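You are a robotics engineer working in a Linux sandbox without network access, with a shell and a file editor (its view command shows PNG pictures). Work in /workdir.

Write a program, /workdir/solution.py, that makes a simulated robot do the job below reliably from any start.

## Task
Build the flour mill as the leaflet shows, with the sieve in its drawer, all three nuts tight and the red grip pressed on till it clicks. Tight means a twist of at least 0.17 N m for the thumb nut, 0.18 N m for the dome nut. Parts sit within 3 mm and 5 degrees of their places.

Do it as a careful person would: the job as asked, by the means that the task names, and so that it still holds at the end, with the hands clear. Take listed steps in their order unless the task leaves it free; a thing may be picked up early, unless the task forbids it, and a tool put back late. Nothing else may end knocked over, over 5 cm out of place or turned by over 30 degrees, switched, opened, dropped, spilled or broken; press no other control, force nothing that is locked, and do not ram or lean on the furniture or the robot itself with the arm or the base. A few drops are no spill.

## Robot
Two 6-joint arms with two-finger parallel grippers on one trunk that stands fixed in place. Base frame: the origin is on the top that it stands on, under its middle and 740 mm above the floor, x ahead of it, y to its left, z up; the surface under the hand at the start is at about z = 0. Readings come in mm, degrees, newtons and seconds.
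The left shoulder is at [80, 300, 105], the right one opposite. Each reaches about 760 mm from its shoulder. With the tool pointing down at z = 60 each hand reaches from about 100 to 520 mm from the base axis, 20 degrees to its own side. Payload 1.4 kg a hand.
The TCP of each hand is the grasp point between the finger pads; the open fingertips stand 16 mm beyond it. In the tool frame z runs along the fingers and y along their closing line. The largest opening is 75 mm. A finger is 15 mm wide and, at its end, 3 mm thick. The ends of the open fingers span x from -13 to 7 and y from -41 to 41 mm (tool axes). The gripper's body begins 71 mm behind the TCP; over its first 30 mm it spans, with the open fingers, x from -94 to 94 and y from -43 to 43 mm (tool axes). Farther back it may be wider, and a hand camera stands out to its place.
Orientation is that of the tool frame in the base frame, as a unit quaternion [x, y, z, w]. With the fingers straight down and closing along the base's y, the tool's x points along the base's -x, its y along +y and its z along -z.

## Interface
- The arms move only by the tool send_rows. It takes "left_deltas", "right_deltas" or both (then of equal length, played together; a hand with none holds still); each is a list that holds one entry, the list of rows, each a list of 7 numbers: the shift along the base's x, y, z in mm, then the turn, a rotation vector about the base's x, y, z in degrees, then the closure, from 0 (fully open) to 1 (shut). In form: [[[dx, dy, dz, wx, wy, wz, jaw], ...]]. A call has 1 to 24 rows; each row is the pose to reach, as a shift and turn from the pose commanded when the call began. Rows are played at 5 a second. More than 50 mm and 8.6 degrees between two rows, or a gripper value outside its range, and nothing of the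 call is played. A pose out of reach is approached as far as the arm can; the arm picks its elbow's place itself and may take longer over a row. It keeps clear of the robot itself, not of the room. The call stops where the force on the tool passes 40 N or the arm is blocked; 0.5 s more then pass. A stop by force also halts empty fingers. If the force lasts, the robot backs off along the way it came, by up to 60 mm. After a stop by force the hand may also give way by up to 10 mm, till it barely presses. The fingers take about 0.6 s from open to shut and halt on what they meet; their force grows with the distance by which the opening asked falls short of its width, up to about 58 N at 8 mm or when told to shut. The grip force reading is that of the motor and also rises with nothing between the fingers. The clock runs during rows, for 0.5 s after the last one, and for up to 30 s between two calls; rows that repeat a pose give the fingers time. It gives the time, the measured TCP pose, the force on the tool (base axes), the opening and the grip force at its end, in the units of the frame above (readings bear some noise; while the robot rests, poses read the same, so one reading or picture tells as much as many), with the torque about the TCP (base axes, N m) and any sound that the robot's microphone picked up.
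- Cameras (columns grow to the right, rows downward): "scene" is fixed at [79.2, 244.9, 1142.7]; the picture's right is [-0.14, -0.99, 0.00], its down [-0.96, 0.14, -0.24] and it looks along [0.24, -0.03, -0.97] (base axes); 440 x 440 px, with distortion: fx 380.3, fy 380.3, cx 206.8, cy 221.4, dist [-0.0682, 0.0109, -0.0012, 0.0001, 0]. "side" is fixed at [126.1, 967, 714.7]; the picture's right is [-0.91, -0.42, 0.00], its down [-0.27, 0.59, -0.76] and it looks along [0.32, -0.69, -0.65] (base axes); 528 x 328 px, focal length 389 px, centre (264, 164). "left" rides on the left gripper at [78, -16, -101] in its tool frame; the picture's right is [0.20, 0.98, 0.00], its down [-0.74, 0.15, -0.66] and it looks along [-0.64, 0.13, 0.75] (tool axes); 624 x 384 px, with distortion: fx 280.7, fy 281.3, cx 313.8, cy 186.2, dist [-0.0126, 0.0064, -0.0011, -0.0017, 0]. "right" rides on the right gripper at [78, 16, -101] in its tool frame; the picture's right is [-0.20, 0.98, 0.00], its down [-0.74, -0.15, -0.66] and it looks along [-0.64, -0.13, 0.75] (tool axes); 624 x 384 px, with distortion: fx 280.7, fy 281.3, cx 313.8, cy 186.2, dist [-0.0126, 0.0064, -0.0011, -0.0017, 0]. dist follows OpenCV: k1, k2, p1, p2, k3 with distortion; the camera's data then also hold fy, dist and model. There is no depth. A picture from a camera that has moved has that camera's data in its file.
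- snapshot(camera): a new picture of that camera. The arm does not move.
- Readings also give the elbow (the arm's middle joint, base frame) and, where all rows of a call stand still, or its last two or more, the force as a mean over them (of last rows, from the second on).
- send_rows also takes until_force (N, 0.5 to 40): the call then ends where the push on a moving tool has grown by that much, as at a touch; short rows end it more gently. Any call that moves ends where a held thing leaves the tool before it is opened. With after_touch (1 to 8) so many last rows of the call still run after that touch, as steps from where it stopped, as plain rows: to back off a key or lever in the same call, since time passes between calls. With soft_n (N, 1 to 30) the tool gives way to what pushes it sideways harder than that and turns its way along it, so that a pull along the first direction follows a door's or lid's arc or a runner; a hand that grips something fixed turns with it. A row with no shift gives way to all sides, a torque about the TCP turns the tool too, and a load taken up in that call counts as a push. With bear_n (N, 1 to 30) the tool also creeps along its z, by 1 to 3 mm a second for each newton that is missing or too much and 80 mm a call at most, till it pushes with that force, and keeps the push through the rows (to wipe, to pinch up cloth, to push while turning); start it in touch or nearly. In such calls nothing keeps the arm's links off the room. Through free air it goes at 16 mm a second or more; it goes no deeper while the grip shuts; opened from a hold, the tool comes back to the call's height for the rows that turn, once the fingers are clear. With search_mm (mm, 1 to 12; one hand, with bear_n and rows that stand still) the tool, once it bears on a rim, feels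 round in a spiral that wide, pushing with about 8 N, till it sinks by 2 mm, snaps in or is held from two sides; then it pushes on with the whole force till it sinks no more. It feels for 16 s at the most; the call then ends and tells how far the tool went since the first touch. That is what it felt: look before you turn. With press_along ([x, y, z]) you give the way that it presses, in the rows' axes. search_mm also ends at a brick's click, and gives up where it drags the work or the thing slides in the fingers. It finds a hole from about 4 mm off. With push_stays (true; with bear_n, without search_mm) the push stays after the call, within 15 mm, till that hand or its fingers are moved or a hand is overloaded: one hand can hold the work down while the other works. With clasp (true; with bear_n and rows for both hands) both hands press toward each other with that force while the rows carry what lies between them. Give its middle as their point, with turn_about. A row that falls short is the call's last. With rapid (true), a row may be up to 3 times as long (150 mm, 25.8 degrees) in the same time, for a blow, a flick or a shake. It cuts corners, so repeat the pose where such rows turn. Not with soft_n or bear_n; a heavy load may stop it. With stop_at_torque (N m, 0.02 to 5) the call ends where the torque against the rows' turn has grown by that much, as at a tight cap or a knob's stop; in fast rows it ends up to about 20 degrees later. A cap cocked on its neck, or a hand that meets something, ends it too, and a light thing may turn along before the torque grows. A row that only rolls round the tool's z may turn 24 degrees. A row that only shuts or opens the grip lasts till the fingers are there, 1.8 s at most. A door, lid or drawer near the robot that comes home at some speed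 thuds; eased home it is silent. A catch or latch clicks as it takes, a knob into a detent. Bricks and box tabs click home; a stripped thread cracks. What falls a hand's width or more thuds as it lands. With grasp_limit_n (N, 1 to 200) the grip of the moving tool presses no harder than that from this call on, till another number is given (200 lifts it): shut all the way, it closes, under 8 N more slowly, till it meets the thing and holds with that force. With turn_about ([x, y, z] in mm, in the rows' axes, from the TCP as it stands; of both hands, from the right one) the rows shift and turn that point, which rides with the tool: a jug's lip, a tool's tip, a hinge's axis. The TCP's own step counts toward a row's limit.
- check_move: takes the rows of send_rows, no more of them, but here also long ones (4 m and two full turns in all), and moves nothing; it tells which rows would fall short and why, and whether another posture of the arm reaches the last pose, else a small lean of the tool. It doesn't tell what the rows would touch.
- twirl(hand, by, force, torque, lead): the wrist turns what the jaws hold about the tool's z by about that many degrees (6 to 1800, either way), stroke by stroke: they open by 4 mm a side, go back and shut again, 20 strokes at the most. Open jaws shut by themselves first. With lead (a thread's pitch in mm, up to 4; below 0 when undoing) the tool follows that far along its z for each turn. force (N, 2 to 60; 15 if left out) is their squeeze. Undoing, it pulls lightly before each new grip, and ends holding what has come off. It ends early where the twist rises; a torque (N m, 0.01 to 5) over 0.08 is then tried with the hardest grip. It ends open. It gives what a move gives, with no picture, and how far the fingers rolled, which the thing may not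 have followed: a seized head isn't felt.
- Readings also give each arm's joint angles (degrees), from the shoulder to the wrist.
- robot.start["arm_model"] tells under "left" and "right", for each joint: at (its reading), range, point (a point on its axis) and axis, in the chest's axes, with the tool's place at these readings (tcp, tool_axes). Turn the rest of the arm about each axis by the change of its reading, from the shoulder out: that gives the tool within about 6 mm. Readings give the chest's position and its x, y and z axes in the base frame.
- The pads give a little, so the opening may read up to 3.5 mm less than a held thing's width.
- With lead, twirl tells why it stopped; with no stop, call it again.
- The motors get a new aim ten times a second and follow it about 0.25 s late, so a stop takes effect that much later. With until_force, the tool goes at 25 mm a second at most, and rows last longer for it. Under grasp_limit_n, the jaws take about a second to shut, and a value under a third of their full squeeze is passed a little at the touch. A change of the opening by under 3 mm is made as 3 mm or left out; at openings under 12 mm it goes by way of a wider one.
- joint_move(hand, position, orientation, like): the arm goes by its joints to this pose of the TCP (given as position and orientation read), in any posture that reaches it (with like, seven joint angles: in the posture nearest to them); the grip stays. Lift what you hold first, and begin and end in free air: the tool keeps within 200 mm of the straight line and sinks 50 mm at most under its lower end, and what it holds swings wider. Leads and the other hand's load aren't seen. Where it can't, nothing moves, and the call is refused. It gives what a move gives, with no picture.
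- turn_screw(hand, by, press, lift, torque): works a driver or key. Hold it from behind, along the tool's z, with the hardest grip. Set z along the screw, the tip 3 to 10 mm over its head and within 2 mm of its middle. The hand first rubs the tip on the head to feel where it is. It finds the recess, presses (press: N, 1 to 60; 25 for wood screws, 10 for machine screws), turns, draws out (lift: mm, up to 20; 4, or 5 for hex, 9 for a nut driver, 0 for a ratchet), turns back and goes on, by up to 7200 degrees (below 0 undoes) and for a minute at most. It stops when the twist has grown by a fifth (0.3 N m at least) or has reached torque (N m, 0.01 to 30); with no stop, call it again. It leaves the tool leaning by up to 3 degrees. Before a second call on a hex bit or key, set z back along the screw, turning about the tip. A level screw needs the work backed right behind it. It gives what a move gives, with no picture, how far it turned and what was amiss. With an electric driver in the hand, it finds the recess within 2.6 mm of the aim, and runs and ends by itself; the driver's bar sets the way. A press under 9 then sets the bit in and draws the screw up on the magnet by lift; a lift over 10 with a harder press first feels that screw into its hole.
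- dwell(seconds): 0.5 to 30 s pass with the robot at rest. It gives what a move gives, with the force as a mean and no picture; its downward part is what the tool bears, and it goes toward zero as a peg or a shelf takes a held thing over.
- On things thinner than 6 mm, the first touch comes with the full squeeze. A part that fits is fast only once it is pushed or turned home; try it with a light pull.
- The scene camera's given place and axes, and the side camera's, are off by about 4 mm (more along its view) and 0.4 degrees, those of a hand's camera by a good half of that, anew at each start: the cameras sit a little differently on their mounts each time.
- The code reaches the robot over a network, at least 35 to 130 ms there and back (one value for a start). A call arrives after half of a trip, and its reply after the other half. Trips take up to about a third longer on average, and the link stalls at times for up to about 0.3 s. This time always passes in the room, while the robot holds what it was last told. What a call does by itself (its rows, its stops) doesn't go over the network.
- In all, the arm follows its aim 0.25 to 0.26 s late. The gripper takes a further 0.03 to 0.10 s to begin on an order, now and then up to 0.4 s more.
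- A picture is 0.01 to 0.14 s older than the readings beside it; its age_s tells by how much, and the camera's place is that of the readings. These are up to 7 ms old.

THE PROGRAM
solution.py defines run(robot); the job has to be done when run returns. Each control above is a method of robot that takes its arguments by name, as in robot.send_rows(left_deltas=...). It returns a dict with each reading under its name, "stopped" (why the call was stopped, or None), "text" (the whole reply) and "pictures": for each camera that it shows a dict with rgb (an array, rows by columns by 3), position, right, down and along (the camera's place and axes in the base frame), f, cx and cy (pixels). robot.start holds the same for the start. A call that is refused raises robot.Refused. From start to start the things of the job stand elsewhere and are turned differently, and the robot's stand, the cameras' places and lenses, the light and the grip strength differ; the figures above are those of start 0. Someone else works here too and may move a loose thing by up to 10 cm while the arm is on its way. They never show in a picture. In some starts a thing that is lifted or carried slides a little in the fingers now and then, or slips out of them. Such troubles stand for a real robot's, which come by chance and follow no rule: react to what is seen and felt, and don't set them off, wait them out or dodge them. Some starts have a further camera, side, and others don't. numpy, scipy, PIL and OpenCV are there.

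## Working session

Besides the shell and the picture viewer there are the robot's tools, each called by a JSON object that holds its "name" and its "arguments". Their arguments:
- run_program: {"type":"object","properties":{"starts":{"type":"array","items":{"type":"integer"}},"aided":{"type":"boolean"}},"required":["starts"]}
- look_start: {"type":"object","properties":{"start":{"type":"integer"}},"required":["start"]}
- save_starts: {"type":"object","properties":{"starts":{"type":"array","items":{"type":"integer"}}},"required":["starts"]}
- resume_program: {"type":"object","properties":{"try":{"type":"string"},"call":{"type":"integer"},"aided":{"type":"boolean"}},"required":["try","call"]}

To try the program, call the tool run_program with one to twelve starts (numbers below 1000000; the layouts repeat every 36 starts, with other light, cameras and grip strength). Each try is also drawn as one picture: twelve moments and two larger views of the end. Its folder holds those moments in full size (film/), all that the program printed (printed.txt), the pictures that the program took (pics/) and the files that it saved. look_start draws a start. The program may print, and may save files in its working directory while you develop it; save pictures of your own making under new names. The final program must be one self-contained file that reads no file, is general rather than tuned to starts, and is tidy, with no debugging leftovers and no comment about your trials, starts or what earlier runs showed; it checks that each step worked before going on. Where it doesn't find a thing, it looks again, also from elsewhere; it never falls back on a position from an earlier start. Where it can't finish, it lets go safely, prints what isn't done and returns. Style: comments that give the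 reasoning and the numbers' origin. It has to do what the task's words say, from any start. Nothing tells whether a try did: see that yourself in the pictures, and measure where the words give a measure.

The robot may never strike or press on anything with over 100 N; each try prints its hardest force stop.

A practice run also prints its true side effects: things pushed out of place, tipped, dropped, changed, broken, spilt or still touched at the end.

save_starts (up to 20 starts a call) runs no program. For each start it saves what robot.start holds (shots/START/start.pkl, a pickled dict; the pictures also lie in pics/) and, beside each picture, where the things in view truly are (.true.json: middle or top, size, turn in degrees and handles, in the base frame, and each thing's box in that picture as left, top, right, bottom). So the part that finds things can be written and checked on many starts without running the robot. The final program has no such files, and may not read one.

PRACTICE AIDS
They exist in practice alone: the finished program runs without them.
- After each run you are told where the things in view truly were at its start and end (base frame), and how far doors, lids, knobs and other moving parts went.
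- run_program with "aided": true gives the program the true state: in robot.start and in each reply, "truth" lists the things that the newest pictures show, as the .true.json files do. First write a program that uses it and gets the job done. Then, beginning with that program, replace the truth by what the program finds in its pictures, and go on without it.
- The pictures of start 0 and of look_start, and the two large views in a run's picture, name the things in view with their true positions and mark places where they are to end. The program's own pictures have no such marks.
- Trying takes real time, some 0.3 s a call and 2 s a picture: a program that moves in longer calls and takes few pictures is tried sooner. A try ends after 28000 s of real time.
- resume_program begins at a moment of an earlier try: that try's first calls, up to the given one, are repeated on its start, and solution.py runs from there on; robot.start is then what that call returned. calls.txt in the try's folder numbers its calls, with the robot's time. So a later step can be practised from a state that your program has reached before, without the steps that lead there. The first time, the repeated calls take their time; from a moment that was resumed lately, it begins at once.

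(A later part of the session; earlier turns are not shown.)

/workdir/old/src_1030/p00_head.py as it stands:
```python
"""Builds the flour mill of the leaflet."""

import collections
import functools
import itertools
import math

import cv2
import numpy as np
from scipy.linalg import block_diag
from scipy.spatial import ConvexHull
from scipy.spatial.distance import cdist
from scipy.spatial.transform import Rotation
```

```bash
cd /workdir; ls; wc -l src/*.py dev/*.py
```

```text
dev
old
pics
runs
shots
solution.py
src
start0
tmp
    15 src/p00_head.py
   256 src/p10_geom.py
   117 src/p20_models.py
   173 src/p30_frames.py
   260 src/p40_vision.py
   168 src/p50_arm.py
   140 src/p55_clear.py
   139 src/p60_world.py
   232 src/p62_find.py
   190 src/p70_handle.py
    84 src/p75_fetch.py
   141 src/p80_fit.py
    95 src/p82_drawer.py
   114 src/p85_screw.py
    34 src/p87_crank.py
    27 src/p90_site.py
    46 dev/ba0.py
    56 dev/ba1.py
     5 dev/build.py
    27 dev/cal.py
    29 dev/col0.py
    59 dev/det.py
     3 dev/ed.py
     9 dev/err.py
    25 dev/err2.py
    24 dev/err3.py
    51 dev/fing.py
    30 dev/fv.py
    15 dev/gather.py
    99 dev/h.py
    86 dev/k.py
    18 dev/kin0.py
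  2215 dev/mill.py
    12 dev/mo.py
   280 dev/p10_old.py
    53 dev/shape.py
    15 dev/t1.py
    31 dev/t2.py
    21 dev/x1.py
  5394 total
```

```bash
cd /workdir; cat src/p00_head.py src/p10_geom.py src/p20_models.py
```

```text
"""Builds the flour mill of the leaflet."""

import collections
import contextlib
import functools
import itertools
import math

import cv2
import numpy as np
from scipy.linalg import block_diag
from scipy.ndimage import binary_fill_holes
from scipy.spatial import ConvexHull
from scipy.spatial.distance import cdist
from scipy.spatial.transform import Rotation
# ----------------------------------------------------------------------------
# Frames. A pose is a 4 x 4 matrix; lengths are in mm, angles in degrees.
# ----------------------------------------------------------------------------

UP = np.array([0.0, 0.0, 1.0])
norm = np.linalg.norm


def unit(v):
    return v / np.maximum(norm(v, axis=-1, keepdims=True), 1e-12)


def wrap(angle, period=360.0):
    return (angle + period / 2) % period - period / 2


def bearing(v):
    return math.degrees(math.atan2(v[1], v[0]))


def heading(angle):
    return np.array([math.cos(math.radians(angle)), math.sin(math.radians(angle)), 0.0])


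def rx(angle):
    c, s = math.cos(math.radians(angle)), math.sin(math.radians(angle))
    return np.array([[1, 0, 0], [0, c, -s], [0, s, c]])


def ry(angle):
    c, s = math.cos(math.radians(angle)), math.sin(math.radians(angle))
    return np.array([[c, 0, s], [0, 1, 0], [-s, 0, c]])


def rz(angle):
    c, s = math.cos(math.radians(angle)), math.sin(math.radians(angle))
    return np.array([[c, -s, 0], [s, c, 0], [0, 0, 1]])


def turn_matrix(vector):
    return cv2.Rodrigues(np.radians(np.asarray(vector, float)))[0]


def turn_vector(matrix):
    return Rotation.from_matrix(matrix).as_rotvec(degrees=True)


def pose(place=(0, 0, 0), axes=None):
    T = np.eye(4)
    T[:3, 3] = place
    if axes is not None:
        T[:3, :3] = axes
    return T


def upright(x, y, z=0.0, yaw=0.0):
    return pose((x, y, z), rz(yaw))


def inverse(T):
    return pose(-T[:3, :3].T @ T[:3, 3], T[:3, :3].T)


def carry(T, points):
    return np.asarray(points, float) @ T[:3, :3].T + T[:3, 3]


def shifted(T, shift):
    return pose(T[:3, 3] + shift, T[:3, :3])


def turned(T, vector, about):
    """The pose turned about a point, both given in the outer frame."""
    Q = turn_matrix(vector)
    return pose(about + Q @ (T[:3, 3] - about), Q @ T[:3, :3])


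def nudged(T, six):
    """The pose shifted and turned along its own axes."""
    return T @ pose(six[:3], turn_matrix(six[3:6]))


def difference(T, T0):
    """The inverse of nudged: the six numbers that take T0 to T."""
    D = inverse(T0) @ T
    return np.r_[D[:3, 3], turn_vector(D[:3, :3])]


def adjoint(T):
    """Takes a small nudge of the pose T to the same motion as seen at the outer frame's origin."""
    A = np.kron(np.eye(2), T[:3, :3])
    A[:3, 3:] = np.cross(T[:3, 3], T[:3, :3].T).T * math.radians(1)
    return A


def yaw_of(T):
    return bearing(T[:3, 0])


def lean_of(T):
    return math.degrees(math.acos(min(1.0, T[2, 2])))


# ----------------------------------------------------------------------------
# Solids. Each can list points on its edges and say where rays meet it.
# ----------------------------------------------------------------------------


class Hull:
    """A convex solid round the given corners."""

    def __init__(self, corners, colour, drawn=True):
        self.corners = np.array(corners, float)
        self.colour, self.drawn = colour, drawn
        planes = ConvexHull(self.corners).equations
        self.planes = planes[np.unique(planes.round(4), axis=0, return_index=True)[1]]
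        on = np.abs(self.corners @ self.planes[:, :3].T + self.planes[:, 3]) < 0.01
        pairs = itertools.combinations(range(len(self.corners)), 2)
        self.lines = [(i, j) for i, j in pairs if (on[i] & on[j]).sum() > 1]
        self.middle = (self.corners.min(0) + self.corners.max(0)) / 2
        self.reach = norm(self.corners - self.middle, axis=1).max()

    def edges(self, eye, gap):
        points, tangents = [], []
        for i, j in self.lines:
            line = self.corners[j] - self.corners[i]
            n = max(1, round(norm(line) / gap))
            points.append(self.corners[i] + np.outer((np.arange(n) + 0.5) / n, line))
            tangents.append(np.tile(unit(line), (n, 1)))
        return np.vstack(points), np.vstack(tangents)

    def hit(self, eye, rays):
        slope = rays @ self.planes[:, :3].T
        slope[np.abs(slope) < 1e-9] = 1e-9
        t = -(self.planes[:, :3] @ eye + self.planes[:, 3]) / slope
        enter = np.where(slope < 0, t, -np.inf).max(1)
        leave = np.where(slope > 0, t, np.inf).min(1)
        return np.where((enter < leave) & (enter > 0), enter, np.inf)

    def distance(self, points):
        """Signed distance; beyond a corner it errs to the safe side."""
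        return (points @ self.planes[:, :3].T + self.planes[:, 3]).max(1)


def box(x0, x1, y0, y1, z0, z1, colour, drawn=True):
    return Hull(list(itertools.product((x0, x1), (y0, y1), (z0, z1))), colour, drawn)


class Round:
    """A turned solid: a line of (radius, height) points spun about an upright axis."""

    def __init__(self, profile, colour, at=(0, 0), rims=None, drawn=True):
        self.profile = np.array(profile, float)
        self.colour, self.drawn = colour, drawn
        self.at = np.array([*at, 0.0])
        self.rims = [i for i, (r, _) in enumerate(profile) if r > 0] if rims is None else rims
        r, z = self.profile.T
        self.middle = self.at + UP * (z.min() + z.max()) / 2
        self.reach = math.hypot(r.max(), np.ptp(z) / 2)

    def edges(self, eye, gap):
        eye = eye - self.at
        points, tangents = [], []
        for r, z in self.profile[self.rims]:
            n = max(12, round(2 * math.pi * r / gap))
            a = np.arange(n) * 2 * math.pi / n
            points.append(np.c_[r * np.cos(a), r * np.sin(a), np.full(n, z)])
            tangents.append(np.c_[-np.sin(a), np.cos(a), np.zeros(n)])
        before = None
        for i, ((r0, z0), (r1, z1)) in enumerate(zip(self.profile, self.profile[1:])):
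            if z1 <= z0:  # only rising pieces are outer walls with an outline
                before = None
                continue
            cosine = (r0 + (r1 - r0) * (eye[2] - z0) / (z1 - z0)) / max(math.hypot(*eye[:2]), 1e-6)
            angle = math.degrees(math.acos(min(1.0, max(-1.0, cosine))))
            for side in (-1, 1):
                if abs(cosine) < 1 and z1 - z0 >= 1:
                    n = max(2 if r0 == r1 else 1, round((z1 - z0) / gap))
                    out = heading(bearing(eye) + side * angle)
                    line = out * (r1 - r0) + UP * (z1 - z0)
                    points.append(out * r0 + UP * z0 + np.outer((np.arange(n) + 0.5) / n, line))
                    tangents.append(np.tile(unit(line), (n, 1)))
                # Where the wall bends inward, the outline runs on along the bend.
                n = 0 if before is None or i in self.rims else round(math.radians(angle - before) * r0 / gap)
                for k in range(n):
                    out = heading(bearing(eye) + side * (before + (angle - before) * (k + 0.5) / n))
                    points.append([out * r0 + UP * z0])
                    tangents.append([(-out[1], out[0], 0)])
            before = angle
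        if not points:
            return np.zeros((0, 3)), np.zeros((0, 3))
        return np.vstack(points) + self.at, np.vstack(tangents)

    def hit(self, eye, rays):
        e = eye - self.at
        first = np.full(len(rays), np.inf)
        dx, dy, dz = rays.T
        with np.errstate(all="ignore"):
            for (r0, z0), (r1, z1) in zip(self.profile, self.profile[1:]):
                if z0 == z1:
                    t = (z0 - e[2]) / dz
                    r = np.hypot(e[0] + t * dx, e[1] + t * dy)
                    first = np.where((t > 0) & (t < first) & ((r - r0) * (r - r1) <= 0), t, first)
                    continue
                k = (r1 - r0) / (z1 - z0)
                r = r0 + k * (e[2] - z0)
                a = dx * dx + dy * dy - (k * dz) ** 2
                b = e[0] * dx + e[1] * dy - r * k * dz
                root = np.sqrt(b * b - a * (e[0] ** 2 + e[1] ** 2 - r * r))
                for t in ((-b - root) / a, (-b + root) / a):
                    z = e[2] + t * dz
                    first = np.where((t > 0) & (t < first) & ((z - z0) * (z - z1) <= 0), t, first)
        return first

    def distance(self, points):
        r, z = np.hypot(*(points - self.at)[:, :2].T), points[:, 2]
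        a, b = self.profile, np.roll(self.profile, -1, axis=0)
        p = np.c_[r, z][:, None]
        t = np.clip(((p - a) * (b - a)).sum(2) / np.maximum(((b - a) ** 2).sum(1), 1e-9), 0, 1)
        gap = norm(p - a - t[..., None] * (b - a), axis=2).min(1)
        with np.errstate(all="ignore"):
            cross = a[:, 0] + (z[:, None] - a[:, 1]) * (b[:, 0] - a[:, 0]) / (b[:, 1] - a[:, 1])
        spans = (a[:, 1] > z[:, None]) != (b[:, 1] > z[:, None])
        return np.where((spans & (cross > r[:, None])).sum(1) % 2, -gap, gap)


class Wire:
    """Edges to look for that belong to no solid of their own."""

    drawn, reach, middle = True, 0.0, np.zeros(3)

    def __init__(self, corners, lines):
        self.corners, self.lines = np.array(corners, float), lines

    edges = Hull.edges


def tube(outer, inner, z0, z1, colour, at=(0, 0), drawn=True):
    profile = [(inner, z0), (outer, z0), (outer, z1), (inner, z1), (inner, z0)]
    return Round(profile, colour, at, [1, 2, 3, 4] if inner else [1, 2], drawn)


def cast(bodies, eye, rays):
    """For rays from the eye: how far the first solid is, its body's number and its colour."""
    depth = np.full(len(rays), np.inf)
    owner = np.full(len(rays), -1)
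    colour = np.full(len(rays), "", object)
    listed = [(number, solid, T) for number, (solids, T) in enumerate(bodies) for solid in solids if solid.reach]
    to = np.array([T[:3, :3] @ solid.middle + T[:3, 3] for _, solid, T in listed]).reshape(-1, 3) - eye
    passes = np.square(to @ rays.T) > (np.square(to).sum(1) - [solid.reach ** 2 for _, solid, _ in listed])[:, None]
    for k in np.flatnonzero(passes.any(1)):
        (number, solid, T), near = listed[k], np.flatnonzero(passes[k])
        t = solid.hit((eye - T[:3, 3]) @ T[:3, :3], rays[near] @ T[:3, :3])
        near, t = near[t < depth[near]], t[t < depth[near]]
        depth[near], owner[near], colour[near] = t, number, solid.colour
    return depth, owner, colour
# ----------------------------------------------------------------------------
# The kit and the hand. All sizes were measured by fitting these solids to
# close pictures of the parts. A part's origin is the middle of its foot.
# ----------------------------------------------------------------------------

ROD_X, ROD_TOP = 56.0, 170.0  # the case's two rods stand on its x axis; the drawer opens to -y
FLOOR, DECK, BEARING_TOP = 10.5, 74.0, 81.8  # heights of the case's floor, top plate and bearing
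SHAFT_LENGTH, COLLAR = 135.0, 18.0  # the shaft's collar begins this far above its foot
CRANK_PIN_X, CRANK_PIN_TOP = 85.0, 24.0  # from the crank's hub
RACK_FLOOR, RACKED = 5.0, (("pillar", -56.0), ("pillar", 0.0), ("shaft", 56.0))  # along the rack's y
LEAFLET = [(x, y, z) for x, z in ((0, 0), (148.5, 257)) for y in (-210, 210)]  # A3, leaning back by 30 degrees


def pin(radius, z0, z1, x=0.0):
    return Round([(0, z0), (radius, z0), (radius, z1 - 1), (radius - 1, z1), (0, z1)], "steel", (x, 0), [3])


def circle(radius, z, x=0.0):
    return Round([(radius, z), (radius + 0.01, z)], "", (x, 0), [0])


def tray(x, y, wall, z0, z1, colour):
    return [box(-x, wall - x, -y, y, z0, z1, colour, False), box(x - wall, x, -y, y, z0, z1, colour, False),
            box(-x, x, -y, wall - y, z0, z1, colour, False), box(-x, x, y - wall, y, z0, z1, colour, False)]


def rectangle(x0, x1, y0, y1, z, trim=0.0):
    """The four sides of a level rectangle, each shortened at both ends."""
    corners = [(x0 + trim, y0, z), (x1 - trim, y0, z), (x0 + trim, y1, z), (x1 - trim, y1, z),
               (x0, y0 + trim, z), (x0, y1 - trim, z), (x1, y0 + trim, z), (x1, y1 - trim, z)]
    return Wire(corners, [(0, 1), (2, 3), (4, 5), (6, 7)])


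SHAPES = {
    "leaflet": [Hull(LEAFLET + [(150, -210, 0), (150, 210, 0)], "paper", False),
                Wire(LEAFLET, [(0, 1), (2, 3), (0, 2), (1, 3)])],
    "case": [
        box(-75, 75, -75, 75, 0, FLOOR, "black"), box(-68, 68, -68, 68, 62, DECK, "brown"),
        box(-62, -51.5, -62, 62, FLOOR, 62, "brown"), box(51.5, 62, -62, 62, FLOOR, 62, "brown"),
        box(-52, 52, 52, 62, FLOOR, 62, "brown", False), tube(34.7, 30.2, DECK, 81.3, "green"),
        Round([(10, DECK), (10, BEARING_TOP), (5.2, BEARING_TOP), (5.2, DECK)], "brass", rims=[1, 2]),
        pin(3, DECK, ROD_TOP, ROD_X), pin(3, DECK, ROD_TOP, -ROD_X)],
    # The drawer's origin is the point that ends over the middle of the case.
    "drawer": [
        box(-60, 60, -72, -62, 0, 47.7, "brown"), box(-50, -44.7, -62, 50, 0, 46, "wood", False),
        box(44.7, 50, -62, 50, 0, 46, "wood", False), box(-50, 50, 45, 50, 0, 46, "wood", False),
        box(-50, 50, -62, 50, 0, 4, "wood", False), box(-8, 8, -90, -83, 16, 32, "brass", False),
        Wire([(-50, -62, 46), (-50, 50, 46), (50, 50, 46), (50, -62, 46), (-50, -62, 0), (-50, 50, 0),
              (50, 50, 0), (50, -62, 0), (-44.7, -62, 46), (-44.7, 45, 46), (44.7, 45, 46), (44.7, -62, 46)],
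             [(0, 1), (1, 2), (2, 3), (4, 5), (5, 6), (6, 7), (1, 5), (2, 6), (8, 9), (9, 10), (10, 11)])],
    "sieve": [
        *tray(43.5, 52.5, 2, 0, 18.5, "steel"), box(-42, 42, -51, 51, 0, 2, "mesh", False),
        rectangle(-42.6, 42.6, -51.8, 51.8, 18.7, 4), rectangle(-43.5, 43.5, -52.5, 52.5, 0, 4),
        rectangle(-41.3, 41.3, -50.3, 50.3, 2.2, 4)],
    "rack": [box(-26, 26, -82, 82, 0, 21, "wood")],
    "shaft": [Round([(0, 0), (5, 0), (5, COLLAR), (9, COLLAR), (9, 22), (5.9, 22), (5.9, 103), (4, 103),
                     (4, 134), (3, SHAFT_LENGTH), (0, SHAFT_LENGTH)], "steel", rims=[4, 6, 9])],
    "cone": [Round([(6, 0), (17.9, 0), (17.9, 10.5), (10.9, 26), (6, 26), (6, 0)], "cream", rims=[1, 3, 4])],
    "ring": [Round([(20.3, 0), (29.8, 0), (29.8, 28), (23.9, 28), (20.3, 0)], "grey", rims=[0, 1, 2, 3])],
    "hopper": [Round([(30.3, 0), (33, 0), (33, 11.5), (43.8, 34), (43.8, 46), (40.5, 46), (40.5, 35), (23, 9),
                      (23, 6), (30.3, 6), (30.3, 0)], "green", rims=[1, 4, 5])],
    "pillar": [tube(8.7, 3.2, 0, 72, "black")],
    "bridge": [box(-68, 68, -15, 15, 0, 10, "green"), circle(8.5, 10.01), circle(3.4, 10.01, ROD_X),
               circle(3.4, 10.01, -ROD_X)],
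    "thumb nut": [tube(12.1, 3.2, 0, 12, "brass")],
    "bush": [Round([(5.9, 0), (8.3, 0), (8.3, 9), (14, 9), (14, 18), (5.9, 18), (5.9, 0)], "white",
                   rims=[1, 3, 4, 5])],
    "spacer": [tube(12.9, 4.1, 0, 9, "copper")],
    "crank": [tube(12, 4.0, 0, 10, "black"), box(10, 96, -7.2, 7.2, 0, 10, "black"),
              pin(4, 10, CRANK_PIN_TOP, CRANK_PIN_X)],
    "dome nut": [Round([(0, 0), (12.8, 0), (12.8, 14.5), (11.6, 15), (9, 19.3), (5, 22), (0, 23)], "mirror",
                       rims=[1, 2])],
    "grip": [Round([(0, 0), (11.3, 0), (10.6, 9), (15.8, 24.5), (15.8, 30), (10, 37), (0, 37)], "red",
                   rims=[1, 5])],
}
SHAPES["full rack"] = SHAPES["rack"] + [Round(s.profile + (0, RACK_FLOOR), s.colour, (0, y), s.rims)
                                        for kind, y in RACKED for s in SHAPES[kind]]
ROUND = {kind for kind, solids in SHAPES.items() if len(solids) == 1 and isinstance(solids[0], Round)}

FINGER_TIP, FINGER_FRONT = 15.0, 6.3  # z of the tip and x of the edge that faces the camera (tool frame)
FULL_OPENING = 75.0


def finger_corners(side, opening):
    """A finger is a thin blade near its tip and a wedge from there up to its rail."""
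    blade = [(6.3, 0, 15), (-7, 0, 14), (6.3, 2.8, 15), (-7, 2.8, 14), (6.3, 0, -12), (-28, 0, -12),
             (6.3, 7.5, -12), (-28, 7.5, -12)]
    wedge = blade[4:] + [(6.3, 0, -62), (6.3, 25, -52), (6.3, 25, -62), (-60, 0, -50), (-94, 0, -62),
                         (-94, 14, -62)]
    return [(np.array(c) + (0, opening / 2, 0)) * (1, side, 1) for c in (blade, wedge)]


@functools.lru_cache(maxsize=None)
def hand_solids(opening):
    """The hand as its own camera sees it. The fingers' sharp edges tell how that camera is mounted."""
    outline = np.array([(6.2, -0.3, 14.7), (6.3, 1.9, -30), (-6.8, -0.15, 13.2), (-43.5, 1.3, -30),
                        (6.2, 2.75, 14.7), (6.3, 7.45, -11.9), (6.3, 20.85, -44)]) + (0, opening / 2, 0)
    solids = [box(-94, 10, -45, 45, -100, -62, "hand", False)]
    for side in (-1, 1):
        solids += [Hull(c, "hand", False) for c in finger_corners(side, opening)]
        solids.append(Wire(outline * (1, side, 1), [(0, 1), (2, 3), (0, 2), (0, 4), (4, 5), (5, 6)]))
    return solids


def skin(solids, gap):
    """Points on the solids' edges and rims, about `gap` apart, for clearance checks."""
    points = []
    for solid in solids:
        if isinstance(solid, Hull):
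            points += [solid.corners, solid.edges(None, gap)[0]]
        elif isinstance(solid, Round):
            for (r0, z0), (r1, z1) in zip(solid.profile, solid.profile[1:]):
                for t in np.arange(0, 1, gap / max(gap, abs(z1 - z0))):
                    r = r0 + t * (r1 - r0)
                    a = np.linspace(0, 2 * math.pi, int(2 * math.pi * r / gap) + 4, endpoint=False)
                    points.append(solid.at + np.c_[r * np.cos(a), r * np.sin(a), 0 * a + z0 + t * (z1 - z0)])
    return np.vstack(points)
```

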